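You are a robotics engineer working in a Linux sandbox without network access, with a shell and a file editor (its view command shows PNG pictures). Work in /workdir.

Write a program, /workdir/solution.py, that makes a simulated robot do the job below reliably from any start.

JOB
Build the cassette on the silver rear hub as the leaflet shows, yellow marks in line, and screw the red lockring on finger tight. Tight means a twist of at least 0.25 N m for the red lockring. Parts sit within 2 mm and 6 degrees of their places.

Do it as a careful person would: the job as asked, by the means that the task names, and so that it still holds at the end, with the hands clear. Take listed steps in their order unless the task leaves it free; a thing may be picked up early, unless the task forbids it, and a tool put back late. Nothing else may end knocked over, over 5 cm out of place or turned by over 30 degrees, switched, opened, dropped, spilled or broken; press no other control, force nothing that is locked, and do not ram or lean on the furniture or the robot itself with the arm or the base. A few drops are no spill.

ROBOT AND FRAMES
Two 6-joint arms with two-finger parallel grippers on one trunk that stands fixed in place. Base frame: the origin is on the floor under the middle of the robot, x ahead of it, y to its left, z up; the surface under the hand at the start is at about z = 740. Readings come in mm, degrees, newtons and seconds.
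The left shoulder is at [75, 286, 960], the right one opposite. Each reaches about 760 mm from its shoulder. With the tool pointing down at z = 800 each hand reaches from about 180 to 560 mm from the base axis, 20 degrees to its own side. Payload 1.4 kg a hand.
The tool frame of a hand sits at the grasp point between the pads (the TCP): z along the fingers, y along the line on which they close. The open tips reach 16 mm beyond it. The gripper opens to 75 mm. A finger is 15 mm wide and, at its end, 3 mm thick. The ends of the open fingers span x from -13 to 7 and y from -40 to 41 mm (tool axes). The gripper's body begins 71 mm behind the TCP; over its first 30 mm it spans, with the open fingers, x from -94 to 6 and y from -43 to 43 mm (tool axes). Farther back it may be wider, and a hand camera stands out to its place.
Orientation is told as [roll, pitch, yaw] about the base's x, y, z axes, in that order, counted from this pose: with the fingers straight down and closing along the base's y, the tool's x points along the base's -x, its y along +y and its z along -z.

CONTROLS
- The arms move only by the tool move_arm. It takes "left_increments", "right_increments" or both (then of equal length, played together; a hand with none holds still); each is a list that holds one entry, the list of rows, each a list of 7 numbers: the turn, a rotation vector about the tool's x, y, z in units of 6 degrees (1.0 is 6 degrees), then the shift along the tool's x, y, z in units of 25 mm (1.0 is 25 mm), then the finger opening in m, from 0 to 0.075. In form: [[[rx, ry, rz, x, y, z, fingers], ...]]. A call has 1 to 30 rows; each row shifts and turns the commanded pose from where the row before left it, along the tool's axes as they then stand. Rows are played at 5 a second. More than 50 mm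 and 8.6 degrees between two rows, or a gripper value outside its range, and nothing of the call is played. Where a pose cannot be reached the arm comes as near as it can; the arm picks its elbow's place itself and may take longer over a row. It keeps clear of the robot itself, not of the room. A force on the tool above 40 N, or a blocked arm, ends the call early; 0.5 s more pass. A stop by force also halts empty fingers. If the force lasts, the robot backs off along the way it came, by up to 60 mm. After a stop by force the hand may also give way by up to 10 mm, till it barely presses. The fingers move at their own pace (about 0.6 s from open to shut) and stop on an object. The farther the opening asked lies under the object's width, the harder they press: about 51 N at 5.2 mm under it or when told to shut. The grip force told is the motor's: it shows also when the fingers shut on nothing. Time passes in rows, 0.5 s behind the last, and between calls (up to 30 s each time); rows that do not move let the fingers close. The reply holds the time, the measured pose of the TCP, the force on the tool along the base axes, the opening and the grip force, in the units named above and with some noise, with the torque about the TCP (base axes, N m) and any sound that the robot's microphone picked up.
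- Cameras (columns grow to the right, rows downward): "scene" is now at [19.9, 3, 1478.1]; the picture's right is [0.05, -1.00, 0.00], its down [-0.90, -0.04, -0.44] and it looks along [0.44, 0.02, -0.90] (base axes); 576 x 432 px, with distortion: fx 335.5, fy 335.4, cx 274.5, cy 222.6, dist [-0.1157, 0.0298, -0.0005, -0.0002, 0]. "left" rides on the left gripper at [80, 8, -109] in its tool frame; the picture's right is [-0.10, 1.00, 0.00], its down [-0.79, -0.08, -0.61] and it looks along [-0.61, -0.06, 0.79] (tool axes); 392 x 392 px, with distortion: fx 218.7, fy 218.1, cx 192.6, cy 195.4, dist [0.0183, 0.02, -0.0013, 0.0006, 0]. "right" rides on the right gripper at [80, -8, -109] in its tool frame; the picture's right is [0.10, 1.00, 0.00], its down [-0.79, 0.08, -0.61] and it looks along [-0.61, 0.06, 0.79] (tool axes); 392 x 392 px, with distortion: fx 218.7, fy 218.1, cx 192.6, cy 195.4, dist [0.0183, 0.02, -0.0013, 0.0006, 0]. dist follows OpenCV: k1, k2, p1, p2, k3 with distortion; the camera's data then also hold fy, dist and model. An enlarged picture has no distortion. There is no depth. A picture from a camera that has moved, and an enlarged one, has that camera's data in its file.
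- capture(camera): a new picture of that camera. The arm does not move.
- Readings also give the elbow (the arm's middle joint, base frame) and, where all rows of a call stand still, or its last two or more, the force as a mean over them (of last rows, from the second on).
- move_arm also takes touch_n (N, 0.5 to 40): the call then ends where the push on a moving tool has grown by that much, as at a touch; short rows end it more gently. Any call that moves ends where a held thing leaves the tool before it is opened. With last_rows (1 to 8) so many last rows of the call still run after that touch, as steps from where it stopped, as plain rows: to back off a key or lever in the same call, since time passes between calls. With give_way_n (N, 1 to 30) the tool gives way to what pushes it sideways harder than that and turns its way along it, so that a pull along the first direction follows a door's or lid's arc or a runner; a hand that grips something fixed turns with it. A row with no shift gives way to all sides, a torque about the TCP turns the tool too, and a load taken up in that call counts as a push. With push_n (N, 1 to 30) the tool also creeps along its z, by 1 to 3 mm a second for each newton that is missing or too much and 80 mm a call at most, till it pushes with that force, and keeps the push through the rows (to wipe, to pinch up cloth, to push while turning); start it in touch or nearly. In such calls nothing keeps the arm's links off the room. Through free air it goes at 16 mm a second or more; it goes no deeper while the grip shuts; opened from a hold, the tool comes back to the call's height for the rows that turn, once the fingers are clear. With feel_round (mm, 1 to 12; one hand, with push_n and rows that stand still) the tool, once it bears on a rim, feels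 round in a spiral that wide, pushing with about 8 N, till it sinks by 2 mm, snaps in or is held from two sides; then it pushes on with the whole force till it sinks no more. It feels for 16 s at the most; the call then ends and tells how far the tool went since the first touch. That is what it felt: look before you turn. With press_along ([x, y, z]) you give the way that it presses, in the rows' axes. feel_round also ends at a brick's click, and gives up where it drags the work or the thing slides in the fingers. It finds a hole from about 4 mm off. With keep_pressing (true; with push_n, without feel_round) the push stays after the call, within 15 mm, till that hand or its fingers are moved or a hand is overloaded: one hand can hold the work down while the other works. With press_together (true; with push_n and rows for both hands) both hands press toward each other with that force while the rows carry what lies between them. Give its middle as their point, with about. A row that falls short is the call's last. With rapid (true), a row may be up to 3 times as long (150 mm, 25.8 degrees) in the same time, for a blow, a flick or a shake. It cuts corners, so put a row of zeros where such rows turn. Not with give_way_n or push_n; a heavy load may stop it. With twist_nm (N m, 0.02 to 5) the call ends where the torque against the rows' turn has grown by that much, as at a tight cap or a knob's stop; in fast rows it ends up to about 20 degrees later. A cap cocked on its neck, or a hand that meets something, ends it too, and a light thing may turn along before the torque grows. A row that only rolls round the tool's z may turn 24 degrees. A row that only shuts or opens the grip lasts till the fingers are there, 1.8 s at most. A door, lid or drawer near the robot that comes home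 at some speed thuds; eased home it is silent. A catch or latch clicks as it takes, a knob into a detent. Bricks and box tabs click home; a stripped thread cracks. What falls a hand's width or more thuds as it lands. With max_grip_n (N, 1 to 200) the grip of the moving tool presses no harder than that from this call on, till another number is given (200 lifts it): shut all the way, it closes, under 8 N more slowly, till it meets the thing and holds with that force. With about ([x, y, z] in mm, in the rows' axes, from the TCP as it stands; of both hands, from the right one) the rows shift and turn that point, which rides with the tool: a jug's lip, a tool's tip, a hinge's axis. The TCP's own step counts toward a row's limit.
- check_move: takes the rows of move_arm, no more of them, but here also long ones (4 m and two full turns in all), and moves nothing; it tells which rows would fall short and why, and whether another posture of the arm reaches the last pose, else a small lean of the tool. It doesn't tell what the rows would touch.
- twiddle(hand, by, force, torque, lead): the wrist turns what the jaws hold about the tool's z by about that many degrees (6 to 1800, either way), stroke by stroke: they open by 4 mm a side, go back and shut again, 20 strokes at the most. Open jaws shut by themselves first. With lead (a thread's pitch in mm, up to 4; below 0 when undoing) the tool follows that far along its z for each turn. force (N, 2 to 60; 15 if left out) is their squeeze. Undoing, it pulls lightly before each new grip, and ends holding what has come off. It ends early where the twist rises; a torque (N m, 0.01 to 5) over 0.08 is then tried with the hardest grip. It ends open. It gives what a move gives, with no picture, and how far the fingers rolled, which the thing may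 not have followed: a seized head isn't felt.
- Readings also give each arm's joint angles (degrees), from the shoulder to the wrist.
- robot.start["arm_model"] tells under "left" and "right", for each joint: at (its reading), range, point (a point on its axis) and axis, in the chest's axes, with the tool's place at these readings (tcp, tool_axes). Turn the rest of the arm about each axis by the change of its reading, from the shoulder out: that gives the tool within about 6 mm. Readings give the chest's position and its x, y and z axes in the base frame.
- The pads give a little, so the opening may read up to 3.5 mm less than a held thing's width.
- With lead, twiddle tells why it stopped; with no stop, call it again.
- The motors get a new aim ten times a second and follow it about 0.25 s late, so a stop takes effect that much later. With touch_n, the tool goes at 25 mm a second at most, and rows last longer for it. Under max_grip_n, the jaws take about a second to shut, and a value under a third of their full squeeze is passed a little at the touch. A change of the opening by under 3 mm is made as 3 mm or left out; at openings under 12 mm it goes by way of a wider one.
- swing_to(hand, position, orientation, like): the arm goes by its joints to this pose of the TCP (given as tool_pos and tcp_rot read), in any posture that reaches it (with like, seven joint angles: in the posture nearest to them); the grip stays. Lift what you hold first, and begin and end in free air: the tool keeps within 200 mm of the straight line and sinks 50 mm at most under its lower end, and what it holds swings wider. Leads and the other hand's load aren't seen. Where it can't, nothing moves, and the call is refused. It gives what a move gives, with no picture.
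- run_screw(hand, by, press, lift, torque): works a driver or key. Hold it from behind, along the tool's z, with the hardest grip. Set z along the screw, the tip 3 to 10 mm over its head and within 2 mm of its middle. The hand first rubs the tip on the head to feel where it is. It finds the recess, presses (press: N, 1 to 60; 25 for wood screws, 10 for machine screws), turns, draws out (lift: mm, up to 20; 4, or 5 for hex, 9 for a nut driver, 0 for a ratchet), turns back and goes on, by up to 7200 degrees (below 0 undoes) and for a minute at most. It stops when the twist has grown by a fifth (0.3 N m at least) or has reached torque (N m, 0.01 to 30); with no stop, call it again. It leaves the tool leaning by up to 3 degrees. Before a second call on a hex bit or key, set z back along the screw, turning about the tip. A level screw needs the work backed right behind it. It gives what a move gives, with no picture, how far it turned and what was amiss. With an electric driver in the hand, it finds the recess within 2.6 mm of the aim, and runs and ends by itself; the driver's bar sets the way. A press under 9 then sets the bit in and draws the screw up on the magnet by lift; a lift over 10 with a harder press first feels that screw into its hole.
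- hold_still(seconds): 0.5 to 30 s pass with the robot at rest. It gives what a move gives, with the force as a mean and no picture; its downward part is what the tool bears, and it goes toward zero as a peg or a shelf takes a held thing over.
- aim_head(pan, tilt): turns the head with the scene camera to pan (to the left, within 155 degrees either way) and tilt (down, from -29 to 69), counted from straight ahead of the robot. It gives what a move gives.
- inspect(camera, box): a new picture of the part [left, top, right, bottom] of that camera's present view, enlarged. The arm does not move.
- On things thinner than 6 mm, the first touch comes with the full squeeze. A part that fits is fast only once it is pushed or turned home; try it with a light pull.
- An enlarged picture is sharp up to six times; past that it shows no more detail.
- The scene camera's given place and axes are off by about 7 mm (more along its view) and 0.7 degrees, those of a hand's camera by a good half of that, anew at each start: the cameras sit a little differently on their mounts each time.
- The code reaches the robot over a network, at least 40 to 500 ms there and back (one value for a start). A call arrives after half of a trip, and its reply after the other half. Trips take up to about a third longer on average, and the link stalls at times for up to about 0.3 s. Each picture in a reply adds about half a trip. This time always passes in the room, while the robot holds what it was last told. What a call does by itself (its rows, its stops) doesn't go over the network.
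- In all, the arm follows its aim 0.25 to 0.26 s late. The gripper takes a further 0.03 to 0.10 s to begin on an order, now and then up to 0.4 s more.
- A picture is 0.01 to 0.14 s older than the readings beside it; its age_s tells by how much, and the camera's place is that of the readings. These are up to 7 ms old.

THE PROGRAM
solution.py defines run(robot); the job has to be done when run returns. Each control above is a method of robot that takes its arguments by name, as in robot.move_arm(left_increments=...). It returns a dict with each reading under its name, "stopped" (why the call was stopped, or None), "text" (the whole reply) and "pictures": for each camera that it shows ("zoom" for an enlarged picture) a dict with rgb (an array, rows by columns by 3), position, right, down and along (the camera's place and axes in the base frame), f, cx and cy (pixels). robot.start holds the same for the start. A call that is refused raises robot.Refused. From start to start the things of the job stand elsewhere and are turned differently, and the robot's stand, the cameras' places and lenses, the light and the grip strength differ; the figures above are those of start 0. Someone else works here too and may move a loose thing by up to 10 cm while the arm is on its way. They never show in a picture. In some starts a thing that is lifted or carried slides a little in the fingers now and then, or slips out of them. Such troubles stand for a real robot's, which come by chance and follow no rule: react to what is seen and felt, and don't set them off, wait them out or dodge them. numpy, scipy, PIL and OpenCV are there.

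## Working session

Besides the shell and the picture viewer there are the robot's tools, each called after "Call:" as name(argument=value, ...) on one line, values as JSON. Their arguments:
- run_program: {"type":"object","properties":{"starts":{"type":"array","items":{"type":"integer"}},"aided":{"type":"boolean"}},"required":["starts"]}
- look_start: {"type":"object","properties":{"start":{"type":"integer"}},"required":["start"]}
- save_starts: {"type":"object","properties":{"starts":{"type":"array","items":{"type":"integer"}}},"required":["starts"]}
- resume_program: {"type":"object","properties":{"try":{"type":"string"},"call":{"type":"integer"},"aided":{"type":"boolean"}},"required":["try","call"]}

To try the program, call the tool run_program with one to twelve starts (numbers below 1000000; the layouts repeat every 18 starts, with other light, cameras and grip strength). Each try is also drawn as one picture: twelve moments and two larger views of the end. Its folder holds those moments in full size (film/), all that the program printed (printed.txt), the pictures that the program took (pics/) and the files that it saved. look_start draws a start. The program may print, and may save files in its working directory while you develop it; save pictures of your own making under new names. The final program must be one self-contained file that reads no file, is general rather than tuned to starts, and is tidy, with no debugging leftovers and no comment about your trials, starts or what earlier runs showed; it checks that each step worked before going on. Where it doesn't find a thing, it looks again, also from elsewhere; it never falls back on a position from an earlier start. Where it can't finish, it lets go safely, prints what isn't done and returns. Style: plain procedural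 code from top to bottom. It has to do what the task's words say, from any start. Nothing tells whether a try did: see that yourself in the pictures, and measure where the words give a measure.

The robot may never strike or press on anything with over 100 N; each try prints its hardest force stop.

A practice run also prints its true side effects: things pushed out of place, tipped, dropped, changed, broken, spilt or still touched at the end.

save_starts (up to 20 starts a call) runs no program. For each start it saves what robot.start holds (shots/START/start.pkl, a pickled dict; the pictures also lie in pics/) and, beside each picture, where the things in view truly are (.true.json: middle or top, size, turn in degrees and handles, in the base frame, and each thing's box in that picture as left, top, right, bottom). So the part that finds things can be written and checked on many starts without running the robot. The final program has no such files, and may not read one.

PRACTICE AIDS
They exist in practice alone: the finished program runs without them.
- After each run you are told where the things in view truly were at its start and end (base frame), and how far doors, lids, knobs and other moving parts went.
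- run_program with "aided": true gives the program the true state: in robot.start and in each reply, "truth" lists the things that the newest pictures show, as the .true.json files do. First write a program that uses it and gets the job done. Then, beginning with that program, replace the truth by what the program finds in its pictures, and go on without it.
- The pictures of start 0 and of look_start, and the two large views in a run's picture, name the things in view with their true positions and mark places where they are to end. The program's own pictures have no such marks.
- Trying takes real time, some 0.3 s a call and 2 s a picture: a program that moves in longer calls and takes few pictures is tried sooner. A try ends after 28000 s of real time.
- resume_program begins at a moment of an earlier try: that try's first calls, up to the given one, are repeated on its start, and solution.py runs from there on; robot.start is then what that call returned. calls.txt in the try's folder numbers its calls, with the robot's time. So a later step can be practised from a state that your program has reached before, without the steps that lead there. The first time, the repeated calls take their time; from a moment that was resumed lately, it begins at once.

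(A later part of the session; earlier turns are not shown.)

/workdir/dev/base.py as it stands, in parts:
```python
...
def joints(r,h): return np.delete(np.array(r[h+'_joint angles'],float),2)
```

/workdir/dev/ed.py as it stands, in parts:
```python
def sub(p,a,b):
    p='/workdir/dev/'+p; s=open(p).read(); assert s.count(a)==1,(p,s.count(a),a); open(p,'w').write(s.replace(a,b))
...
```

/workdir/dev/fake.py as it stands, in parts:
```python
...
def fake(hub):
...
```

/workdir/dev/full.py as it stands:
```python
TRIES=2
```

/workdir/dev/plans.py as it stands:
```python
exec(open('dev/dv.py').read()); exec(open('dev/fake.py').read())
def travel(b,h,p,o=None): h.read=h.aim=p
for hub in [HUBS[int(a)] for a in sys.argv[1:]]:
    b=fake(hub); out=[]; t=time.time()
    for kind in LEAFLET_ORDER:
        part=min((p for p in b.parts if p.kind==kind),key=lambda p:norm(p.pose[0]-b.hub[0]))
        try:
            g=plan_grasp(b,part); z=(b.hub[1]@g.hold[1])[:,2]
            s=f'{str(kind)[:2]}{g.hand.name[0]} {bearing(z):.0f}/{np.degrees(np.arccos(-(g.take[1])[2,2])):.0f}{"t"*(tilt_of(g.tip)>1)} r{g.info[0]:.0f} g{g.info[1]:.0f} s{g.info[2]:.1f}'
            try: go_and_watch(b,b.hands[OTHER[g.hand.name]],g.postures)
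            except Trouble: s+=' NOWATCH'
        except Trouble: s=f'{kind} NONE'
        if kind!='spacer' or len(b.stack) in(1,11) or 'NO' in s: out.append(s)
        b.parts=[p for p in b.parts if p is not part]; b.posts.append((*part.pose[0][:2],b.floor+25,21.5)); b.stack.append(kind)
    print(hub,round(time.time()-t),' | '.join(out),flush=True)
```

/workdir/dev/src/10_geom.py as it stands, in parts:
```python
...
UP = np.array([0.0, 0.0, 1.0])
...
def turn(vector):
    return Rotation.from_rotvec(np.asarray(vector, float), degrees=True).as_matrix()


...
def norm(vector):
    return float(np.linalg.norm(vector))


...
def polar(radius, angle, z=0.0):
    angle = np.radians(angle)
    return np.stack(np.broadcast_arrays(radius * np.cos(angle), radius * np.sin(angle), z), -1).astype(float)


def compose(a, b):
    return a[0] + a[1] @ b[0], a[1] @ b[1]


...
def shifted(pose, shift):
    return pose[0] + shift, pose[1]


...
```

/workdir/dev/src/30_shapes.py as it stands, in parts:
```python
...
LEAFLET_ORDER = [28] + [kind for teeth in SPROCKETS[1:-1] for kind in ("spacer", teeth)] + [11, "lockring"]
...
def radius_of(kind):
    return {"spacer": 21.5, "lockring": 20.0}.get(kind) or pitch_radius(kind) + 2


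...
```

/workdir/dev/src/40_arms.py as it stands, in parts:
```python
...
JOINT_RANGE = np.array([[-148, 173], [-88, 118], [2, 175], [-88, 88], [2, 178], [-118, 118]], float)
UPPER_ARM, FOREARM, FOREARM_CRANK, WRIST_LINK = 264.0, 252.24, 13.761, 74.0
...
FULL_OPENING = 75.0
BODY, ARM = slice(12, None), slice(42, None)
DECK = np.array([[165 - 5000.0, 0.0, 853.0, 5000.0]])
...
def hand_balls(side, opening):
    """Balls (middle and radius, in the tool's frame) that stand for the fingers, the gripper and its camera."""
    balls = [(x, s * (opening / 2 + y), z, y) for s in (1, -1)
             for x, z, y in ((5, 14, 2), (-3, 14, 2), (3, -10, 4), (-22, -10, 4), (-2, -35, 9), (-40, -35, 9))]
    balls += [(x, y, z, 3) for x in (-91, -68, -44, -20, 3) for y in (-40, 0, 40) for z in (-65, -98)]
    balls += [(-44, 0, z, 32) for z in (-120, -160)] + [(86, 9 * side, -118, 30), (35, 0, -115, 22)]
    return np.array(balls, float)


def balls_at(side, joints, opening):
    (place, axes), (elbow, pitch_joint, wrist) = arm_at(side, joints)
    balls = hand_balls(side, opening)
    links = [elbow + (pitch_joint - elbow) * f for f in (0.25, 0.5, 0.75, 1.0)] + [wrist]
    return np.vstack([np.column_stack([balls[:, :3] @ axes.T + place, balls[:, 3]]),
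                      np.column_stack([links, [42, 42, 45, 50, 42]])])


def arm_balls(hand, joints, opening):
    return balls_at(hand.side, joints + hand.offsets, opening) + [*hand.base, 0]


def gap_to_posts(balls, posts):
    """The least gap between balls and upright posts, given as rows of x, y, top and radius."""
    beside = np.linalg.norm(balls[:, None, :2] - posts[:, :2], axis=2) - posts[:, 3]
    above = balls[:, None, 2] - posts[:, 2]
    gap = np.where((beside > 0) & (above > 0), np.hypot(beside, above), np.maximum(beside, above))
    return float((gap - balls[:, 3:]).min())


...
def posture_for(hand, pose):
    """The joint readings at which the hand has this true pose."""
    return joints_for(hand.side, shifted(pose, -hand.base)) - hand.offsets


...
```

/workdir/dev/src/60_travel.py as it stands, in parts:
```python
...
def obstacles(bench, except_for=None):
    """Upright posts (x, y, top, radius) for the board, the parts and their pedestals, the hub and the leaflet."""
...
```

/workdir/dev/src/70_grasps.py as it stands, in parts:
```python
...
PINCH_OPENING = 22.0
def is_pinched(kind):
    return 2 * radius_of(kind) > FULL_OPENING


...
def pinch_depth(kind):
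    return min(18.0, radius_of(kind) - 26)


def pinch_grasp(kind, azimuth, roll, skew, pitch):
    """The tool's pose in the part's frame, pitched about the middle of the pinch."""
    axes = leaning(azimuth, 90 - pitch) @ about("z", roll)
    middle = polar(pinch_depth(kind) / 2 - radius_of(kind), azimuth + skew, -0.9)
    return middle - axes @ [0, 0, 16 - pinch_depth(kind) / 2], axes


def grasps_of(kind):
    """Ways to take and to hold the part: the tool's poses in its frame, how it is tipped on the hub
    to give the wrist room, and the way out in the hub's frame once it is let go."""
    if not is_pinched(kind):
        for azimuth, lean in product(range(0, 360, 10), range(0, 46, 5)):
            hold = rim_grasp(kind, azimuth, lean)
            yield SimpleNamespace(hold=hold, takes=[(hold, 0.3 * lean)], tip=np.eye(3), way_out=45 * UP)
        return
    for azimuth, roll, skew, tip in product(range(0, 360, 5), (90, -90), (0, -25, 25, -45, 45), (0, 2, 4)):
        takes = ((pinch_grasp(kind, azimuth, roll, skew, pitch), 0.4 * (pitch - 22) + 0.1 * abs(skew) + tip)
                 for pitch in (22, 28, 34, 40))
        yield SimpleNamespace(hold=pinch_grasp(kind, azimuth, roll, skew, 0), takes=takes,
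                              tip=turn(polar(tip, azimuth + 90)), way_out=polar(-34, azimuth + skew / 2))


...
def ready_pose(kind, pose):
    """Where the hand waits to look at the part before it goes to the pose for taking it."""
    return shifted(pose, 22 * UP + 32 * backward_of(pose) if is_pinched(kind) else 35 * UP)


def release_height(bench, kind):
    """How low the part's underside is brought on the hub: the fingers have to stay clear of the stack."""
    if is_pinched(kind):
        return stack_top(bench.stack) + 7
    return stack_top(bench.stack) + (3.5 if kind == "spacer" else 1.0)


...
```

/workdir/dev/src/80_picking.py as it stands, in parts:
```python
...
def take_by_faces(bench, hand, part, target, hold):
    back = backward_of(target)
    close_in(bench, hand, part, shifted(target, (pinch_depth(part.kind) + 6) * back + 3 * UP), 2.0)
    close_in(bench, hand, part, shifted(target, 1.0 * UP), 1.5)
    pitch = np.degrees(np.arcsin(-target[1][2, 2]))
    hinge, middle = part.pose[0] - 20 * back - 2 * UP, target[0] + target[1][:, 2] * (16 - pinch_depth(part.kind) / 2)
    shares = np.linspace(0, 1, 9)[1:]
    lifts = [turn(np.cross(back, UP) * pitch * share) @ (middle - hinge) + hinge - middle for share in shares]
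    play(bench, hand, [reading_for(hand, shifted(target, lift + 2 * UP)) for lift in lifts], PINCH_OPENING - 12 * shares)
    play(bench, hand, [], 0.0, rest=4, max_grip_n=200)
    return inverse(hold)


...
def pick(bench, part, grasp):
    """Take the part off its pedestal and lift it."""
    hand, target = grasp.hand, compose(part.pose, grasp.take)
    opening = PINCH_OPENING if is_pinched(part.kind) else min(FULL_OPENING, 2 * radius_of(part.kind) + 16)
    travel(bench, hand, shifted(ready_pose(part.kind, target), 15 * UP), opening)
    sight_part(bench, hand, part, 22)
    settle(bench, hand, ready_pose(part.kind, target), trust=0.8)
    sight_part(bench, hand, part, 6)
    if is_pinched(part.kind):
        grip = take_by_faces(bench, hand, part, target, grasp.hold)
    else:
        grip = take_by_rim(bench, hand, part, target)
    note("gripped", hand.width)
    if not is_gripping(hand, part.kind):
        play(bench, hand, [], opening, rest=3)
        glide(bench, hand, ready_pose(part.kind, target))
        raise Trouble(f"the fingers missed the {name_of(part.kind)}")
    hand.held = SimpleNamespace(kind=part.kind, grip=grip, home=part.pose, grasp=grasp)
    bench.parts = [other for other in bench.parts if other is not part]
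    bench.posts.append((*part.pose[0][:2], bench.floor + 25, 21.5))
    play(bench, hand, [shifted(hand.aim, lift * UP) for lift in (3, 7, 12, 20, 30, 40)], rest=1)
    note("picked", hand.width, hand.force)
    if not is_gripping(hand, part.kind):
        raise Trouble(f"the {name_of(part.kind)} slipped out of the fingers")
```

```bash
cd /workdir && cat dev/fake.py | head -30; (python3 dev/plans.py 2 3 4 5 6 > /tmp/a.txt & python3 dev/plans.py 7 8 9 10 > /tmp/b.txt; wait; cat /tmp/a.txt /tmp/b.txt)
```

```text
LAY={28:(15,325,-78),24:(20,170,-105),21:(-145,335,-70),19:(-130,210,-98),15:(-145,100,-108),17:(30,-140,-76),11:(35,-243,-102),13:(35,-335,-81)}
HUBS=[(435,-5),(485,-5),(435,-55),(485,95),(435,45),(535,-55),(485,-55),(535,45),(535,-5),(485,-105),(435,95)]
def fake(hub):
    b=new_bench(SimpleNamespace(start=pickle.load(open('shots/0/start.pkl','rb'))))
    b.hub=(np.array([*hub,880.]),about('z',180)); H=np.array([*hub,0.])
    b.parts=[SimpleNamespace(kind=N,pose=(H+(x,y,773.8 if N==11 else 770.8),about('z',a-90))) for N,(x,y,a) in LAY.items()]
    b.parts+=[SimpleNamespace(kind='spacer',pose=(H+(x,y,773.8),about('z',180))) for x in(-75,-160) for y in(-125,-200,-275)]
    b.parts+=[SimpleNamespace(kind='lockring',pose=(H+(-110,-350,771),about('z',180)))]
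    b.floor=749
    return b
(435, -55) 11 28l -85/68t r17 g8 s0.9 | spr 20/10 r18 g14 s0.7 | 24l -80/62t r9 g6 s0.9 | 21r 75/50t r13 g10 s0.9 NOWATCH | 19l -85/68t r18 g8 s0.9 | 17r 20/10 r18 g17 s0.6 | 15l -50/25 r19 g52 s0.4 | spr 40/10 r15 g31 s0.4 | 13r 20/10 r17 g21 s0.7 | 11r 20/10 r16 g22 s0.8 | lor 20/10 r15 g59 s0.7
(485, 95) 7 28l -65/68t r11 g8 s0.9 | spr 40/35 r13 g28 s0.3 | 24l 20/62t r11 g8 s0.9 | 21l -75/62 r8 g16 s0.9 | 19l -70/50t r11 g10 s0.9 | 17r 40/40 r22 g12 s0.3 | 15l -10/15 r18 g50 s0.6 | spr 40/35 r12 g34 s0.3 | 13r 30/40 r20 g39 s0.3 | 11r 30/40 r20 g19 s0.3 | lor 30/40 r19 g41 s0.2
(435, 45) 8 28l -75/62t r11 g16 s0.9 | spr 30/25 r21 g34 s0.5 | 24l -75/62t r7 g7 s0.9 | 21r 70/56t r5 g1 s0.9 NOWATCH | 19l -80/68t r10 g8 s0.8 | 17r 30/25 r21 g38 s0.5 | 15l -20/10 r15 g30 s0.7 | spr 60/25 r17 g34 s0.3 | 13r 30/25 r20 g44 s0.5 | 11r 30/25 r20 g45 s0.5 | lor 30/25 r18 g35 s0.5
(535, -55) 14 28l -80/68 r18 g8 s0.9 | spr 20/30 r21 g34 s0.5 | 24l 10/62 r16 g8 s0.9 | 21l -80/68 r20 g8 s0.9 | 19l -85/68 r15 g8 s0.9 | 17r 20/30 r21 g38 s0.4 | 15l -40/40 r17 g38 s0.3 | spr 20/30 r20 g55 s0.5 | 13r 20/30 r20 g54 s0.4 | 11r 20/30 r20 g42 s0.5 | lor 20/30 r19 g64 s0.5
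(485, -55) 11 28l -85/68 r14 g8 s0.9 | spr 20/20 r20 g30 s0.6 | 24l -70/62t r12 g7 s0.9 | 21l -85/68 r16 g8 s0.9 | 19l -85/68 r16 g8 s0.9 | 17r 20/20 r20 g32 s0.6 | 15l -30/35 r22 g50 s0.4 | spr 20/20 r16 g32 s0.6 | 13r 20/20 r19 g37 s0.6 | 11r 20/20 r18 g40 s0.6 | lor 20/20 r17 g66 s0.6
(535, 45) 10 28l 15/62t r16 g6 s0.9 | spr 20/40 r18 g24 s0.3 | 24l 15/62 r15 g8 s0.9 | 21l -75/68 r14 g8 s0.8 | 19l -75/50 r14 g10 s0.8 | 17r 30/40 r19 g12 s0.4 | 15l -20/30 r19 g51 s0.5 | spr 20/40 r17 g41 s0.3 | 13r 20/40 r17 g35 s0.4 | 11r 20/40 r16 g19 s0.4 | lor 20/40 r16 g41 s0.3
(535, -5) 11 28l -75/68t r15 g8 s0.9 | spr 20/35 r20 g33 s0.4 | 24l 15/62 r14 g8 s0.9 | 21l -80/68 r15 g8 s0.9 | 19l -80/68 r15 g8 s0.8 | 17r 20/35 r20 g26 s0.5 | 15l -30/35 r19 g50 s0.4 | spr 20/35 r19 g54 s0.4 | 13r 20/35 r19 g44 s0.4 | 11r 20/35 r19 g31 s0.4 | lor 20/35 r18 g53 s0.4
(485, -105) 12 28l -85/68 r16 g8 s0.9 | spr 10/15 r20 g25 s0.7 | 24l -70/62t r14 g7 s0.9 | 21l -90/68 r14 g8 s0.9 | 19l -90/68 r17 g5 s0.9 | 17r 10/15 r20 g25 s0.6 | 15l -50/40 r19 g34 s0.3 | spr 10/15 r19 g39 s0.7 | 13r 10/15 r19 g31 s0.7 | 11r 10/15 r18 g31 s0.7 | lor 10/15 r17 g67 s0.7
(435, 95) 8 28l -70/62t r9 g16 s0.9 | spr 40/30 r18 g34 s0.4 | 24l -70/56t r9 g9 s0.9 | 21 NONE | 19l -70/50t r12 g10 s0.9 | 17r 50/30 r18 g42 s0.4 | 15l -10/5 r13 g31 s0.8 | spr 60/30 r13 g28 s0.2 | 13r 40/30 r16 g52 s0.4 | 11r 50/30 r16 g47 s0.4 | lor 40/30 r15 g42 s0.4
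```

```bash
cd /workdir && cat > dev/t6.py <<'E'
exec(open('dev/dv.py').read()); exec(open('dev/fake.py').read())
def lim(joints):
    lift, forearm, pitch = np.radians(np.cumsum(joints[1:4]) - [0, FOREARM_CRANK, 0])
    out = UPPER_ARM * np.sin(lift) + FOREARM * np.sin(forearm) + WRIST_LINK * np.sin(pitch)
    return min((joints - JOINT_RANGE[:, 0]).min(), (JOINT_RANGE[:, 1] - joints).min(), (joints[2] - 30) / 1.5, (out - 80) / 3)
def deck(j):
    b=balls_at(1,j,40.); g=[gap_to_posts(x[None],DECK) for x in b]; return min(g),int(np.argmin(g))
for hub in [(435,-5),(435,95)]:
    b=fake(hub); b.stack=LEAFLET_ORDER[:4]; b.parts=[p for p in b.parts if p.kind not in(28,24)]
    part=[p for p in b.parts if p.kind==21][0]; hand=b.hands['left']; posts=obstacles(b,part); posts=np.delete(posts,1,0); res=[]
    for az,roll,skew,tip in product(range(0,360,5),(90,-90),(0,-25,25,-45,45),(0,4)):
        hold=pinch_grasp(21,az,roll,skew,0); T=turn(polar(tip,az+90))
        at=compose((b.hub[0],b.hub[1]@T),hold); low=shifted(at,release_height(b,21)*UP)
        P=[posture_for(hand,p) for p in (at,shifted(at,35*UP),low,shifted(low,b.hub[1]@polar(-34,az+skew/2)))]
        if min(map(lim,P))<3: continue
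        dp=min(map(deck,P))
        if dp[0]<0: continue
        for pitch in (22,28,34,40,46,52):
            ap=compose(part.pose,pinch_grasp(21,az,roll,skew,pitch)); Q=[posture_for(hand,p) for p in (ap,ready_pose(21,ap),shifted(ap,60*UP))]
            if min(map(lim,Q))<0: continue
            g=min(gap_to_posts(arm_balls(hand,j,22.)[BODY],posts) for j in (P+Q)[2:6])
            res.append((az-180,roll,skew,tip,pitch,round(min(map(lim,P))),np.round(dp),round(min(map(lim,Q))),np.round(min(map(deck,Q))),round(g),Q[0].round(0)))
    res.sort(key=lambda r:-min(r[5],(r[6][0]-8)/1.5,r[7],(r[8][0]-8)/1.5,3*r[9]))
    print(hub); [print(*r) for r in res[:10]]
E
python3 dev/t6.py
```

```text
(435, -5)
-90 -90 -45 0 52 7 [181.  44.] 40 [18. 44.] 4 [-35.  34. 122.  36.  54. -19.]
-90 -90 -45 4 52 8 [181.  44.] 40 [18. 44.] 4 [-35.  34. 122.  36.  54. -19.]
-95 -90 -25 4 52 4 [186.  44.] 36 [15. 44.] 7 [-36.  35. 120.  40.  55. -25.]
-95 -90 -25 4 46 4 [186.  44.] 32 [13. 44.] 7 [-38.  39. 117.  44.  50. -30.]
-90 -90 -45 0 46 7 [181.  44.] 37 [13. 44.] 4 [-38.  38. 120.  39.  49. -24.]
-90 -90 -45 4 46 8 [181.  44.] 37 [13. 44.] 4 [-38.  38. 120.  39.  49. -24.]
-85 -90 -45 0 52 11 [168.  44.] 44 [11. 44.] 16 [-37.  32. 126.  31.  53. -15.]
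-85 -90 -45 4 52 13 [168.  44.] 44 [11. 44.] 16 [-37.  32. 126.  31.  53. -15.]
-95 -90 -25 4 40 4 [186.  44.] 28 [ 8. 44.] 7 [-40.  44. 114.  49.  46. -36.]
-90 90 -25 4 22 8 [132.  49.] 1 [ 7. 50.] 3 [-56.  53. 124.  58.  41. 117.]
(435, 95)
-80 -90 -45 4 52 5 [159.  44.] 30 [13. 44.] 27 [-51.  42. 106.  47.  55. -26.]
-80 -90 -45 0 52 3 [159.  44.] 30 [13. 44.] 20 [-51.  42. 106.  47.  55. -26.]
25 90 45 4 52 3 [52. 49.] 9 [ 8. 44.] 26 [  4.  14. 164. -26. 118. -48.]
-75 -90 -45 4 52 8 [147.  44.] 34 [ 7. 44.] 31 [-53.  41. 109.  43.  54. -22.]
15 90 45 4 52 11 [10. 49.] 0 [ 7. 44.] 26 [  1.  13. 171. -36. 111. -60.]
20 90 45 4 52 6 [28. 49.] 5 [ 7. 44.] 26 [  3.  13. 168. -31. 115. -54.]
-80 -90 -45 0 46 3 [159.  44.] 26 [ 4. 44.] 20 [-53.  46. 102.  52.  50. -31.]
-80 -90 -45 4 46 5 [159.  44.] 26 [ 4. 44.] 27 [-53.  46. 102.  52.  50. -31.]
-70 -90 -45 4 52 13 [136.  44.] 37 [ 2. 44.] 40 [-54.  39. 113.  39.  53. -18.]
-80 -90 -25 4 52 4 [149.  44.] 29 [ 1. 44.] 33 [-53.  42. 108.  48.  55. -28.]
```

```bash
cd /workdir && python3 - <<'E'
import sys; sys.path.insert(0,'dev')
from ed import *
sub('src/40_arms.py',"(86, 9 * side, -118, 30), (35, 0, -115, 22)","(86, 9 * side, -118, 22), (35, 0, -115, 22)")
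sub('src/70_grasps.py',"for pitch in (22, 28, 34, 40))","for pitch in range(22, 53, 6))")
sub('src/70_grasps.py','''def grasps_of(kind):''','''def opening_for(kind, take):
    """How wide the fingers come to the part: the upper one of a pitched hand has to clear its top face."""
    if not is_pinched(kind):
        return min(FULL_OPENING, 2 * radius_of(kind) + 16)
    return max(PINCH_OPENING, (4.8 - pinch_depth(kind) * take[1][2, 2]) / norm(take[1][:2, 2]))


def grasps_of(kind):''')
sub('src/80_picking.py',"opening = PINCH_OPENING if is_pinched(part.kind) else min(FULL_OPENING, 2 * radius_of(part.kind) + 16)","opening = opening_for(part.kind, grasp.take)")
sub('src/80_picking.py',"PINCH_OPENING - 12 * shares)","hand.opening + (10 - hand.opening) * shares)")
E
(python3 dev/plans.py 0 2 3 > /tmp/a.txt & python3 dev/plans.py 4 10 > /tmp/b.txt; wait; cat /tmp/a.txt /tmp/b.txt); dev/mk.sh dev/full.py
```

```text
(435, -5) 9 28l -80/68t r13 g8 s0.9 | spr 30/15 r16 g22 s0.6 | 24l -80/62t r10 g6 s0.9 | 21l -85/38 r7 g16 s0.9 | 19l -85/68t r12 g8 s0.9 | 17r 30/15 r16 g26 s0.6 | 15l -30/15 r14 g40 s0.5 | spr 50/15 r15 g40 s0.4 | 13r 30/15 r15 g28 s0.6 | 11r 30/15 r15 g26 s0.6 | lor 30/15 r14 g63 s0.7
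(435, -55) 11 28l -85/68t r17 g8 s0.9 | spr 20/10 r18 g14 s0.7 | 24l -80/62t r9 g6 s0.9 | 21l -95/44 r6 g7 s0.9 | 19l -85/68t r18 g8 s0.9 | 17r 20/10 r18 g17 s0.6 | 15l -50/25 r19 g52 s0.4 | spr 40/10 r17 g39 s0.4 | 13r 20/10 r17 g21 s0.7 | 11r 20/10 r16 g22 s0.8 | lor 20/10 r15 g67 s0.7
(485, 95) 8 28l -65/68t r11 g8 s0.9 | spr 40/35 r13 g35 s0.3 | 24l 20/62t r11 g8 s0.9 | 21l -70/68 r8 g8 s0.9 | 19l -70/50t r11 g10 s0.9 | 17r 40/40 r22 g20 s0.3 | 15l -10/15 r18 g50 s0.6 | spr 40/35 r12 g42 s0.3 | 13r 30/40 r20 g47 s0.3 | 11r 30/40 r20 g27 s0.3 | lor 30/40 r19 g49 s0.2
(435, 45) 8 28l -75/62t r11 g16 s0.9 | spr 30/25 r21 g34 s0.5 | 24l -75/62t r7 g7 s0.9 | 21l -85/44 r5 g16 s0.9 | 19l -80/68t r10 g8 s0.8 | 17r 30/25 r21 g38 s0.5 | 15l -20/10 r17 g38 s0.7 | spr 60/25 r20 g42 s0.3 | 13r 30/25 r20 g44 s0.5 | 11r 30/25 r20 g45 s0.5 | lor 30/25 r19 g43 s0.5
(435, 95) 7 28l -70/62t r9 g16 s0.9 | spr 40/30 r18 g34 s0.4 | 24l -70/56t r9 g9 s0.9 | 21l -75/38t r5 g15 s0.9 | 19l -70/50t r12 g10 s0.9 | 17r 50/30 r18 g42 s0.4 | 15l -10/5 r13 g31 s0.8 | spr 60/30 r16 g36 s0.2 | 13r 40/30 r16 g52 s0.4 | 11r 50/30 r16 g49 s0.4 | lor 40/30 r15 g50 s0.4
```

Call:
run_program(starts=[18,20,22,31,23,33,21,26,27,25], aided=true)

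```text
start 18: the program ran to its end; ended at 790 s after 399 calls; force stops 0; side effects: none; picture: runs/033_start18/film.png
truly, at the start (base frame, mm): twenty-eight-tooth sprocket middle [450.0, 320.0, 770.0], turned -78.0 degrees; black spacer ring middle [275.0, -130.0, 772.0], turned -90.0 degrees; twenty-four-tooth sprocket middle [455.0, 165.0, 770.0], turned -105.0 degrees; black spacer ring middle [275.0, -205.0, 772.0], turned -90.0 degrees; twenty-one-tooth sprocket middle [290.0, 330.0, 770.0], turned -70.0 degrees; black spacer ring middle [275.0, -280.0, 772.0], turned -90.0 degrees; nineteen-tooth sprocket middle [305.0, 205.0, 770.0], turned -98.0 degrees; black spacer ring middle [360.0, -130.0, 772.0], turned -90.0 degrees; seventeen-tooth sprocket middle [465.0, -145.0, 770.0], turned -76.0 degrees; black spacer ring middle [360.0, -205.0, 772.0], turned -90.0 degrees; fifteen-tooth sprocket middle [290.0, 95.0, 770.0], turned -108.0 degrees; black spacer ring middle [360.0, -280.0, 772.0], turned -90.0 degrees; thirteen-tooth sprocket middle [470.0, -340.0, 770.0], turned -81.0 degrees; eleven-tooth sprocket middle [470.0, -248.0, 771.0], turned -102.0 degrees; red lockring middle [325.0, -355.0, 766.0], turned -90.0 degrees; cassette job board middle [375.0, -5.0, 756.0], turned -90.0 degrees
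truly, at the end (base frame, mm): twenty-eight-tooth sprocket middle [435.0, -5.0, 848.0], turned -90.0 degrees; black spacer ring middle [435.0, -5.0, 855.0], turned -90.0 degrees; twenty-four-tooth sprocket middle [435.0, -5.0, 853.0], turned -90.0 degrees; black spacer ring middle [435.0, -5.0, 865.0], turned -90.0 degrees; twenty-one-tooth sprocket middle [435.0, -5.0, 857.0], turned -90.0 degrees; black spacer ring middle [275.0, -280.0, 772.0], turned -90.0 degrees; nineteen-tooth sprocket middle [435.0, -5.0, 862.0], turned -90.0 degrees; black spacer ring middle [435.0, -5.0, 850.0], turned -91.0 degrees; seventeen-tooth sprocket middle [466.0, -146.0, 770.0], turned -87.0 degrees; black spacer ring middle [435.0, -5.0, 860.0], turned -90.0 degrees; fifteen-tooth sprocket middle [290.0, 95.0, 770.0], turned -108.0 degrees; black spacer ring middle [360.0, -280.0, 772.0], turned -90.0 degrees; thirteen-tooth sprocket middle [470.0, -340.0, 770.0], turned -81.0 degrees; eleven-tooth sprocket middle [470.0, -248.0, 771.0], turned -102.0 degrees; red lockring middle [325.0, -355.0, 766.0], turned -90.0 degrees
Looking again, because the 17-tooth sprocket is not where it was.
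Not finished: the 17-tooth sprocket is not where it was.

start 20: the program ran to its end; ended at 1606 s after 778 calls; force stops 0; side effects: none; picture: runs/033_start20/film.png
truly, at the start (base frame, mm): twenty-eight-tooth sprocket middle [450.0, 270.0, 770.0], turned -78.0 degrees; black spacer ring middle [275.0, -180.0, 772.0], turned -90.0 degrees; twenty-four-tooth sprocket middle [455.0, 115.0, 770.0], turned -105.0 degrees; black spacer ring middle [275.0, -255.0, 772.0], turned -90.0 degrees; twenty-one-tooth sprocket middle [290.0, 280.0, 770.0], turned -70.0 degrees; black spacer ring middle [275.0, -330.0, 772.0], turned -90.0 degrees; nineteen-tooth sprocket middle [305.0, 155.0, 770.0], turned -98.0 degrees; black spacer ring middle [360.0, -180.0, 772.0], turned -90.0 degrees; seventeen-tooth sprocket middle [465.0, -195.0, 770.0], turned -76.0 degrees; black spacer ring middle [360.0, -255.0, 772.0], turned -90.0 degrees; fifteen-tooth sprocket middle [290.0, 45.0, 770.0], turned -108.0 degrees; black spacer ring middle [360.0, -330.0, 772.0], turned -90.0 degrees; thirteen-tooth sprocket middle [470.0, -390.0, 770.0], turned -81.0 degrees; eleven-tooth sprocket middle [470.0, -298.0, 771.0], turned -102.0 degrees; red lockring middle [325.0, -405.0, 766.0], turned -90.0 degrees; cassette job board middle [375.0, -55.0, 756.0], turned -90.0 degrees
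truly, at the end (base frame, mm): twenty-eight-tooth sprocket middle [435.0, -55.0, 848.0], turned -90.0 degrees; black spacer ring middle [435.0, -54.0, 855.0], turned -90.0 degrees; twenty-four-tooth sprocket middle [435.0, -54.0, 853.0], turned -91.0 degrees; twenty-one-tooth sprocket middle [435.0, -55.0, 857.0], turned -91.0 degrees; nineteen-tooth sprocket middle [435.0, -55.0, 862.0], turned -91.0 degrees; black spacer ring middle [435.0, -54.0, 850.0], turned -89.0 degrees; seventeen-tooth sprocket middle [435.0, -55.0, 867.0], turned -91.0 degrees; black spacer ring middle [435.0, -54.0, 860.0], turned -89.0 degrees; fifteen-tooth sprocket middle [435.0, -55.0, 871.0], turned -91.0 degrees; thirteen-tooth sprocket middle [435.0, -55.0, 876.0], turned -91.0 degrees; eleven-tooth sprocket middle [435.0, -55.0, 879.0], turned -91.0 degrees; red lockring middle [435.0, -55.0, 881.0], turned -147.0 degrees
The cassette is built and the lockring is tight.

start 22: the program ran to its end; ended at 1648 s after 747 calls; force stops 0; side effects: none; picture: runs/033_start22/film.png
truly, at the start (base frame, mm): twenty-eight-tooth sprocket middle [450.0, 370.0, 770.0], turned -78.0 degrees; black spacer ring middle [275.0, -80.0, 772.0], turned -90.0 degrees; twenty-four-tooth sprocket middle [455.0, 215.0, 770.0], turned -105.0 degrees; black spacer ring middle [275.0, -155.0, 772.0], turned -90.0 degrees; twenty-one-tooth sprocket middle [290.0, 380.0, 770.0], turned -70.0 degrees; black spacer ring middle [275.0, -230.0, 772.0], turned -90.0 degrees; nineteen-tooth sprocket middle [305.0, 255.0, 770.0], turned -98.0 degrees; black spacer ring middle [360.0, -80.0, 772.0], turned -90.0 degrees; seventeen-tooth sprocket middle [465.0, -95.0, 770.0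], turned -76.0 degrees; black spacer ring middle [360.0, -155.0, 772.0], turned -90.0 degrees; fifteen-tooth sprocket middle [290.0, 145.0, 770.0], turned -108.0 degrees; black spacer ring middle [360.0, -230.0, 772.0], turned -90.0 degrees; thirteen-tooth sprocket middle [470.0, -290.0, 770.0], turned -81.0 degrees; eleven-tooth sprocket middle [470.0, -198.0, 771.0], turned -102.0 degrees; red lockring middle [325.0, -305.0, 766.0], turned -90.0 degrees; silver rear hub middle [435.0, 45.0, 819.0], turned -90.0 degrees
truly, at the end (base frame, mm): twenty-eight-tooth sprocket middle [435.0, 46.0, 848.0], turned -90.0 degrees; black spacer ring middle [435.0, 46.0, 855.0], turned -91.0 degrees; twenty-four-tooth sprocket middle [435.0, 46.0, 853.0], turned -91.0 degrees; twenty-one-tooth sprocket middle [435.0, 46.0, 857.0], turned -91.0 degrees; nineteen-tooth sprocket middle [435.0, 46.0, 862.0], turned -91.0 degrees; black spacer ring middle [435.0, 46.0, 850.0], turned -91.0 degrees; seventeen-tooth sprocket middle [435.0, 46.0, 867.0], turned -91.0 degrees; black spacer ring middle [435.0, 46.0, 860.0], turned -92.0 degrees; fifteen-tooth sprocket middle [435.0, 46.0, 871.0], turned -91.0 degrees; thirteen-tooth sprocket middle [435.0, 46.0, 876.0], turned -91.0 degrees; eleven-tooth sprocket middle [435.0, 46.0, 879.0], turned -91.0 degrees; red lockring middle [435.0, 46.0, 881.0], turned -151.0 degrees
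The cassette is built and the lockring is tight.

start 31: the program ran to its end; ended at 569 s after 450 calls; force stops 0; side effects: none; picture: runs/033_start31/film.png
truly, at the start (base frame, mm): twenty-eight-tooth sprocket middle [450.0, 420.0, 770.0], turned -78.0 degrees; black spacer ring middle [275.0, -30.0, 772.0], turned -90.0 degrees; twenty-four-tooth sprocket middle [455.0, 265.0, 770.0], turned -105.0 degrees; black spacer ring middle [275.0, -105.0, 772.0], turned -90.0 degrees; twenty-one-tooth sprocket middle [290.0, 430.0, 770.0], turned -70.0 degrees; black spacer ring middle [275.0, -180.0, 772.0], turned -90.0 degrees; nineteen-tooth sprocket middle [305.0, 305.0, 770.0], turned -98.0 degrees; black spacer ring middle [360.0, -30.0, 772.0], turned -90.0 degrees; seventeen-tooth sprocket middle [465.0, -45.0, 770.0], turned -76.0 degrees; black spacer ring middle [360.0, -105.0, 772.0], turned -90.0 degrees; fifteen-tooth sprocket middle [290.0, 195.0, 770.0], turned -108.0 degrees; black spacer ring middle [360.0, -180.0, 772.0], turned -90.0 degrees; thirteen-tooth sprocket middle [470.0, -240.0, 770.0], turned -81.0 degrees; eleven-tooth sprocket middle [470.0, -148.0, 771.0], turned -102.0 degrees; red lockring middle [325.0, -255.0, 766.0], turned -90.0 degrees; silver rear hub middle [435.0, 95.0, 819.0], turned -90.0 degrees
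truly, at the end (base frame, mm): twenty-eight-tooth sprocket middle [435.0, 95.0, 848.0], turned -90.0 degrees; black spacer ring middle [435.0, 95.0, 855.0], turned -90.0 degrees; twenty-four-tooth sprocket middle [435.0, 95.0, 853.0], turned -90.0 degrees; black spacer ring middle [275.0, -105.0, 772.0], turned -90.0 degrees; twenty-one-tooth sprocket middle [435.0, 95.0, 857.0], turned -90.0 degrees; black spacer ring middle [275.0, -180.0, 772.0], turned -90.0 degrees; nineteen-tooth sprocket middle [307.0, 295.0, 769.0], turned -103.0 degrees; black spacer ring middle [435.0, 95.0, 850.0], turned -91.0 degrees; seventeen-tooth sprocket middle [465.0, -45.0, 770.0], turned -76.0 degrees; black spacer ring middle [435.0, 95.0, 860.0], turned -91.0 degrees; fifteen-tooth sprocket middle [290.0, 195.0, 770.0], turned -108.0 degrees; black spacer ring middle [360.0, -180.0, 772.0], turned -90.0 degrees; thirteen-tooth sprocket middle [470.0, -240.0, 770.0], turned -81.0 degrees; eleven-tooth sprocket middle [470.0, -148.0, 771.0], turned -102.0 degrees; red lockring middle [325.0, -255.0, 766.0], turned -90.0 degrees
Looking again, because the fingers missed the 19-tooth sprocket.
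Not finished: the 19-tooth sprocket can't be found.

start 23: the program ran to its end; ended at 1663 s after 783 calls; force stops 0; side effects: none; picture: runs/033_start23/film.png
truly, at the start (base frame, mm): twenty-eight-tooth sprocket middle [450.0, 320.0, 770.0], turned -78.0 degrees; black spacer ring middle [275.0, -130.0, 772.0], turned -90.0 degrees; twenty-four-tooth sprocket middle [455.0, 165.0, 770.0], turned -105.0 degrees; black spacer ring middle [275.0, -205.0, 772.0], turned -90.0 degrees; twenty-one-tooth sprocket middle [290.0, 330.0, 770.0], turned -70.0 degrees; black spacer ring middle [275.0, -280.0, 772.0], turned -90.0 degrees; nineteen-tooth sprocket middle [305.0, 205.0, 770.0], turned -98.0 degrees; black spacer ring middle [360.0, -130.0, 772.0], turned -90.0 degrees; seventeen-tooth sprocket middle [465.0, -145.0, 770.0], turned -76.0 degrees; black spacer ring middle [360.0, -205.0, 772.0], turned -90.0 degrees; fifteen-tooth sprocket middle [290.0, 95.0, 770.0], turned -108.0 degrees; black spacer ring middle [360.0, -280.0, 772.0], turned -90.0 degrees; thirteen-tooth sprocket middle [470.0, -340.0, 770.0], turned -81.0 degrees; eleven-tooth sprocket middle [470.0, -248.0, 771.0], turned -102.0 degrees; red lockring middle [325.0, -355.0, 766.0], turned -90.0 degrees; cassette job board middle [375.0, -5.0, 756.0], turned -90.0 degrees
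truly, at the end (base frame, mm): twenty-eight-tooth sprocket middle [436.0, -5.0, 848.0], turned -91.0 degrees; black spacer ring middle [436.0, -5.0, 855.0], turned -91.0 degrees; twenty-four-tooth sprocket middle [436.0, -5.0, 853.0], turned -91.0 degrees; black spacer ring middle [436.0, -5.0, 864.0], turned -89.0 degrees; twenty-one-tooth sprocket middle [436.0, -5.0, 857.0], turned -91.0 degrees; nineteen-tooth sprocket middle [436.0, -5.0, 862.0], turned -91.0 degrees; black spacer ring middle [435.0, -5.0, 850.0], turned -91.0 degrees; seventeen-tooth sprocket middle [436.0, -5.0, 867.0], turned -91.0 degrees; black spacer ring middle [435.0, -5.0, 860.0], turned -91.0 degrees; fifteen-tooth sprocket middle [436.0, -5.0, 871.0], turned -91.0 degrees; black spacer ring middle [436.0, -5.0, 869.0], turned -90.0 degrees; thirteen-tooth sprocket middle [436.0, -5.0, 876.0], turned -91.0 degrees; eleven-tooth sprocket middle [436.0, -5.0, 879.0], turned -91.0 degrees; red lockring middle [436.0, -5.0, 881.0], turned -147.0 degrees
Looking again, because neither hand can bring the spacer to the hub.
The cassette is built and the lockring is tight.

start 33: the program ran to its end; ended at 1596 s after 809 calls; force stops 0; side effects: none; picture: runs/033_start33/film.png
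truly, at the start (base frame, mm): twenty-eight-tooth sprocket middle [450.0, 270.0, 770.0], turned -78.0 degrees; black spacer ring middle [275.0, -180.0, 772.0], turned -90.0 degrees; twenty-four-tooth sprocket middle [455.0, 115.0, 770.0], turned -105.0 degrees; black spacer ring middle [275.0, -255.0, 772.0], turned -90.0 degrees; twenty-one-tooth sprocket middle [290.0, 280.0, 770.0], turned -70.0 degrees; black spacer ring middle [275.0, -330.0, 772.0], turned -90.0 degrees; nineteen-tooth sprocket middle [305.0, 155.0, 770.0], turned -98.0 degrees; black spacer ring middle [360.0, -180.0, 772.0], turned -90.0 degrees; seventeen-tooth sprocket middle [465.0, -195.0, 770.0], turned -76.0 degrees; black spacer ring middle [360.0, -255.0, 772.0], turned -90.0 degrees; fifteen-tooth sprocket middle [290.0, 45.0, 770.0], turned -108.0 degrees; black spacer ring middle [360.0, -330.0, 772.0], turned -90.0 degrees; thirteen-tooth sprocket middle [470.0, -390.0, 770.0], turned -81.0 degrees; eleven-tooth sprocket middle [470.0, -298.0, 771.0], turned -102.0 degrees; red lockring middle [325.0, -405.0, 766.0], turned -90.0 degrees; cassette job board middle [375.0, -55.0, 756.0], turned -90.0 degrees
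truly, at the end (base frame, mm): twenty-eight-tooth sprocket middle [434.0, -54.0, 848.0], turned -90.0 degrees; black spacer ring middle [434.0, -54.0, 855.0], turned -92.0 degrees; twenty-four-tooth sprocket middle [434.0, -54.0, 853.0], turned -91.0 degrees; black spacer ring middle [434.0, -54.0, 864.0], turned -91.0 degrees; twenty-one-tooth sprocket middle [434.0, -54.0, 857.0], turned -91.0 degrees; nineteen-tooth sprocket middle [434.0, -54.0, 862.0], turned -91.0 degrees; black spacer ring middle [434.0, -55.0, 850.0], turned -88.0 degrees; seventeen-tooth sprocket middle [434.0, -54.0, 867.0], turned -91.0 degrees; black spacer ring middle [434.0, -54.0, 860.0], turned -90.0 degrees; fifteen-tooth sprocket middle [434.0, -54.0, 871.0], turned -91.0 degrees; black spacer ring middle [434.0, -55.0, 869.0], turned -89.0 degrees; thirteen-tooth sprocket middle [434.0, -54.0, 876.0], turned -91.0 degrees; eleven-tooth sprocket middle [434.0, -54.0, 879.0], turned -91.0 degrees; red lockring middle [434.0, -54.0, 881.0], turned -147.0 degrees
Looking again, because the 17-tooth sprocket is not where it was.
The cassette is built and the lockring is tight.

start 21: the program crashed; ended at 480 s after 252 calls; force stops 0; side effects: cog is still touched; picture: runs/033_start21/film.png
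truly, at the start (base frame, mm): twenty-eight-tooth sprocket middle [500.0, 420.0, 770.0], turned -78.0 degrees; black spacer ring middle [325.0, -30.0, 772.0], turned -90.0 degrees; twenty-four-tooth sprocket middle [505.0, 265.0, 770.0], turned -105.0 degrees; black spacer ring middle [325.0, -105.0, 772.0], turned -90.0 degrees; twenty-one-tooth sprocket middle [340.0, 430.0, 770.0], turned -70.0 degrees; black spacer ring middle [325.0, -180.0, 772.0], turned -90.0 degrees; nineteen-tooth sprocket middle [355.0, 305.0, 770.0], turned -98.0 degrees; black spacer ring middle [410.0, -30.0, 772.0], turned -90.0 degrees; seventeen-tooth sprocket middle [515.0, -45.0, 770.0], turned -76.0 degrees; black spacer ring middle [410.0, -105.0, 772.0], turned -90.0 degrees; fifteen-tooth sprocket middle [340.0, 195.0, 770.0], turned -108.0 degrees; black spacer ring middle [410.0, -180.0, 772.0], turned -90.0 degrees; thirteen-tooth sprocket middle [520.0, -240.0, 770.0], turned -81.0 degrees; eleven-tooth sprocket middle [520.0, -148.0, 771.0], turned -102.0 degrees; red lockring middle [375.0, -255.0, 766.0], turned -90.0 degrees; cassette job board middle [425.0, 95.0, 756.0], turned -90.0 degrees
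truly, at the end (base frame, mm): twenty-eight-tooth sprocket middle [485.0, 95.0, 848.0], turned -90.0 degrees; black spacer ring middle [485.0, 95.0, 855.0], turned -86.0 degrees; twenty-four-tooth sprocket middle [485.0, 95.0, 853.0], turned -90.0 degrees; black spacer ring middle [325.0, -105.0, 772.0], turned -90.0 degrees; twenty-one-tooth sprocket middle [505.0, 104.0, 920.0], turned -140.0 degrees; black spacer ring middle [325.0, -180.0, 772.0], turned -90.0 degrees; nineteen-tooth sprocket middle [355.0, 305.0, 770.0], turned -97.0 degrees; black spacer ring middle [485.0, 95.0, 850.0], turned -91.0 degrees; seventeen-tooth sprocket middle [515.0, -45.0, 770.0], turned -76.0 degrees; black spacer ring middle [410.0, -105.0, 772.0], turned -90.0 degrees; fifteen-tooth sprocket middle [340.0, 195.0, 770.0], turned -108.0 degrees; black spacer ring middle [410.0, -180.0, 772.0], turned -90.0 degrees; thirteen-tooth sprocket middle [520.0, -240.0, 770.0], turned -81.0 degrees; eleven-tooth sprocket middle [520.0, -148.0, 771.0], turned -102.0 degrees; red lockring middle [375.0, -255.0, 766.0], turned -90.0 degrees; silver rear hub middle [485.0, 95.0, 819.0], turned -90.0 degrees
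Looking again, because the left arm was short of its aim.
Not finished: the left arm was short of its aim.
Traceback (most recent call last):
  File "solution.py", line 1675, in run
    stand_back(bench)
    ~~~~~~~~~~^^^^^^^
  File "solution.py", line 1584, in stand_back
    glide(bench, hand, over_hub(bench, hand, 35))
    ~~~~~^^^^^^^^^^^^^^^^^^^^^^^^^^^^^^^^^^^^^^^^
  File "solution.py", line 693, in glide
    play(bench, hand, line(hand.aim, reading_for(hand, pose), 10), rest=1)
    ~~~~^^^^^^^^^^^^^^^^^^^^^^^^^^^^^^^^^^^^^^^^^^^^^^^^^^^^^^^^^^^^^^^^^^
  File "solution.py", line 687, in play
    raise Trouble(f"the {hand.name} arm was {reply['stopped'] or 'short of its aim'}")
<run_path>.Trouble: the left arm was short of its aim

start 26: the program ran to its end; ended at 1620 s after 776 calls; force stops 0; side effects: none; picture: runs/033_start26/film.png
truly, at the start (base frame, mm): twenty-eight-tooth sprocket middle [550.0, 370.0, 770.0], turned -78.0 degrees; black spacer ring middle [375.0, -80.0, 772.0], turned -90.0 degrees; twenty-four-tooth sprocket middle [555.0, 215.0, 770.0], turned -105.0 degrees; black spacer ring middle [375.0, -155.0, 772.0], turned -90.0 degrees; twenty-one-tooth sprocket middle [390.0, 380.0, 770.0], turned -70.0 degrees; black spacer ring middle [375.0, -230.0, 772.0], turned -90.0 degrees; nineteen-tooth sprocket middle [405.0, 255.0, 770.0], turned -98.0 degrees; black spacer ring middle [460.0, -80.0, 772.0], turned -90.0 degrees; seventeen-tooth sprocket middle [565.0, -95.0, 770.0], turned -76.0 degrees; black spacer ring middle [460.0, -155.0, 772.0], turned -90.0 degrees; fifteen-tooth sprocket middle [390.0, 145.0, 770.0], turned -108.0 degrees; black spacer ring middle [460.0, -230.0, 772.0], turned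 -90.0 degrees; thirteen-tooth sprocket middle [570.0, -290.0, 770.0], turned -81.0 degrees; eleven-tooth sprocket middle [570.0, -198.0, 771.0], turned -102.0 degrees; red lockring middle [425.0, -305.0, 766.0], turned -90.0 degrees; cassette job board middle [475.0, 45.0, 756.0], turned -90.0 degrees
truly, at the end (base frame, mm): twenty-eight-tooth sprocket middle [536.0, 45.0, 848.0], turned -90.0 degrees; black spacer ring middle [536.0, 45.0, 855.0], turned -90.0 degrees; twenty-four-tooth sprocket middle [536.0, 45.0, 853.0], turned -90.0 degrees; black spacer ring middle [536.0, 45.0, 865.0], turned -90.0 degrees; twenty-one-tooth sprocket middle [536.0, 45.0, 857.0], turned -90.0 degrees; black spacer ring middle [536.0, 45.0, 874.0], turned -90.0 degrees; nineteen-tooth sprocket middle [536.0, 45.0, 862.0], turned -90.0 degrees; black spacer ring middle [536.0, 45.0, 850.0], turned -90.0 degrees; seventeen-tooth sprocket middle [536.0, 45.0, 867.0], turned -90.0 degrees; black spacer ring middle [536.0, 45.0, 860.0], turned -91.0 degrees; fifteen-tooth sprocket middle [536.0, 45.0, 872.0], turned -90.0 degrees; black spacer ring middle [536.0, 45.0, 869.0], turned -90.0 degrees; thirteen-tooth sprocket middle [536.0, 45.0, 876.0], turned -90.0 degrees; eleven-tooth sprocket middle [536.0, 45.0, 880.0], turned -90.0 degrees; red lockring middle [536.0, 45.0, 882.0], turned 111.0 degrees
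Looking again, because the left arm was stopped in row 3 (left hand): the held thing left the tool; the commanded pose is now the measured one.
Not finished: the lockring can't be made out on the hub.

start 27: the program ran to its end; ended at 1624 s after 811 calls; force stops 0; side effects: none; picture: runs/033_start27/film.png
truly, at the start (base frame, mm): twenty-eight-tooth sprocket middle [550.0, 320.0, 770.0], turned -78.0 degrees; black spacer ring middle [375.0, -130.0, 772.0], turned -90.0 degrees; twenty-four-tooth sprocket middle [555.0, 165.0, 770.0], turned -105.0 degrees; black spacer ring middle [375.0, -205.0, 772.0], turned -90.0 degrees; twenty-one-tooth sprocket middle [390.0, 330.0, 770.0], turned -70.0 degrees; black spacer ring middle [375.0, -280.0, 772.0], turned -90.0 degrees; nineteen-tooth sprocket middle [405.0, 205.0, 770.0], turned -98.0 degrees; black spacer ring middle [460.0, -130.0, 772.0], turned -90.0 degrees; seventeen-tooth sprocket middle [565.0, -145.0, 770.0], turned -76.0 degrees; black spacer ring middle [460.0, -205.0, 772.0], turned -90.0 degrees; fifteen-tooth sprocket middle [390.0, 95.0, 770.0], turned -108.0 degrees; black spacer ring middle [460.0, -280.0, 772.0], turned -90.0 degrees; thirteen-tooth sprocket middle [570.0, -340.0, 770.0], turned -81.0 degrees; eleven-tooth sprocket middle [570.0, -248.0, 771.0], turned -102.0 degrees; red lockring middle [425.0, -355.0, 766.0], turned -90.0 degrees; cassette job board middle [475.0, -5.0, 756.0], turned -90.0 degrees
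truly, at the end (base frame, mm): twenty-eight-tooth sprocket middle [536.0, -5.0, 848.0], turned -90.0 degrees; black spacer ring middle [536.0, -5.0, 855.0], turned -91.0 degrees; twenty-four-tooth sprocket middle [536.0, -4.0, 853.0], turned -90.0 degrees; black spacer ring middle [536.0, -4.0, 864.0], turned -91.0 degrees; twenty-one-tooth sprocket middle [536.0, -5.0, 857.0], turned -91.0 degrees; black spacer ring middle [536.0, -5.0, 874.0], turned -90.0 degrees; nineteen-tooth sprocket middle [536.0, -4.0, 862.0], turned -91.0 degrees; black spacer ring middle [536.0, -4.0, 850.0], turned -91.0 degrees; seventeen-tooth sprocket middle [536.0, -4.0, 867.0], turned -91.0 degrees; black spacer ring middle [536.0, -4.0, 860.0], turned -91.0 degrees; fifteen-tooth sprocket middle [536.0, -4.0, 871.0], turned -91.0 degrees; black spacer ring middle [536.0, -4.0, 869.0], turned -92.0 degrees; thirteen-tooth sprocket middle [536.0, -4.0, 876.0], turned -91.0 degrees; eleven-tooth sprocket middle [536.0, -4.0, 879.0], turned -91.0 degrees; red lockring middle [536.0, -4.0, 881.0], turned -145.0 degrees
The cassette is built and the lockring is tight.

start 25: the program ran to its end; ended at 644 s after 430 calls; force stops 0; side effects: none; picture: runs/033_start25/film.png
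truly, at the start (base frame, mm): twenty-eight-tooth sprocket middle [500.0, 270.0, 770.0], turned -78.0 degrees; black spacer ring middle [325.0, -180.0, 772.0], turned -90.0 degrees; twenty-four-tooth sprocket middle [505.0, 115.0, 770.0], turned -105.0 degrees; black spacer ring middle [325.0, -255.0, 772.0], turned -90.0 degrees; twenty-one-tooth sprocket middle [340.0, 280.0, 770.0], turned -70.0 degrees; black spacer ring middle [325.0, -330.0, 772.0], turned -90.0 degrees; nineteen-tooth sprocket middle [355.0, 155.0, 770.0], turned -98.0 degrees; black spacer ring middle [410.0, -180.0, 772.0], turned -90.0 degrees; seventeen-tooth sprocket middle [515.0, -195.0, 770.0], turned -76.0 degrees; black spacer ring middle [410.0, -255.0, 772.0], turned -90.0 degrees; fifteen-tooth sprocket middle [340.0, 45.0, 770.0], turned -108.0 degrees; black spacer ring middle [410.0, -330.0, 772.0], turned -90.0 degrees; thirteen-tooth sprocket middle [520.0, -390.0, 770.0], turned -81.0 degrees; eleven-tooth sprocket middle [520.0, -298.0, 771.0], turned -102.0 degrees; red lockring middle [375.0, -405.0, 766.0], turned -90.0 degrees; cassette job board middle [425.0, -55.0, 756.0], turned -90.0 degrees
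truly, at the end (base frame, mm): twenty-eight-tooth sprocket middle [485.0, -55.0, 848.0], turned -90.0 degrees; black spacer ring middle [485.0, -55.0, 855.0], turned -88.0 degrees; twenty-four-tooth sprocket middle [485.0, -55.0, 853.0], turned -90.0 degrees; black spacer ring middle [325.0, -255.0, 772.0], turned -90.0 degrees; twenty-one-tooth sprocket middle [485.0, -55.0, 857.0], turned -90.0 degrees; black spacer ring middle [325.0, -330.0, 772.0], turned -90.0 degrees; nineteen-tooth sprocket middle [485.0, -55.0, 862.0], turned -90.0 degrees; black spacer ring middle [485.0, -55.0, 850.0], turned -88.0 degrees; seventeen-tooth sprocket middle [515.0, -195.0, 770.0], turned -76.0 degrees; black spacer ring middle [485.0, -55.0, 860.0], turned -88.0 degrees; fifteen-tooth sprocket middle [340.0, 45.0, 770.0], turned -108.0 degrees; black spacer ring middle [410.0, -330.0, 772.0], turned -90.0 degrees; thirteen-tooth sprocket middle [520.0, -390.0, 770.0], turned -81.0 degrees; eleven-tooth sprocket middle [520.0, -298.0, 771.0], turned -102.0 degrees; red lockring middle [375.0, -405.0, 766.0], turned -90.0 degrees
Looking again, because the left arm was short of its aim.
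Not finished: the 19-tooth sprocket can't be found.
```

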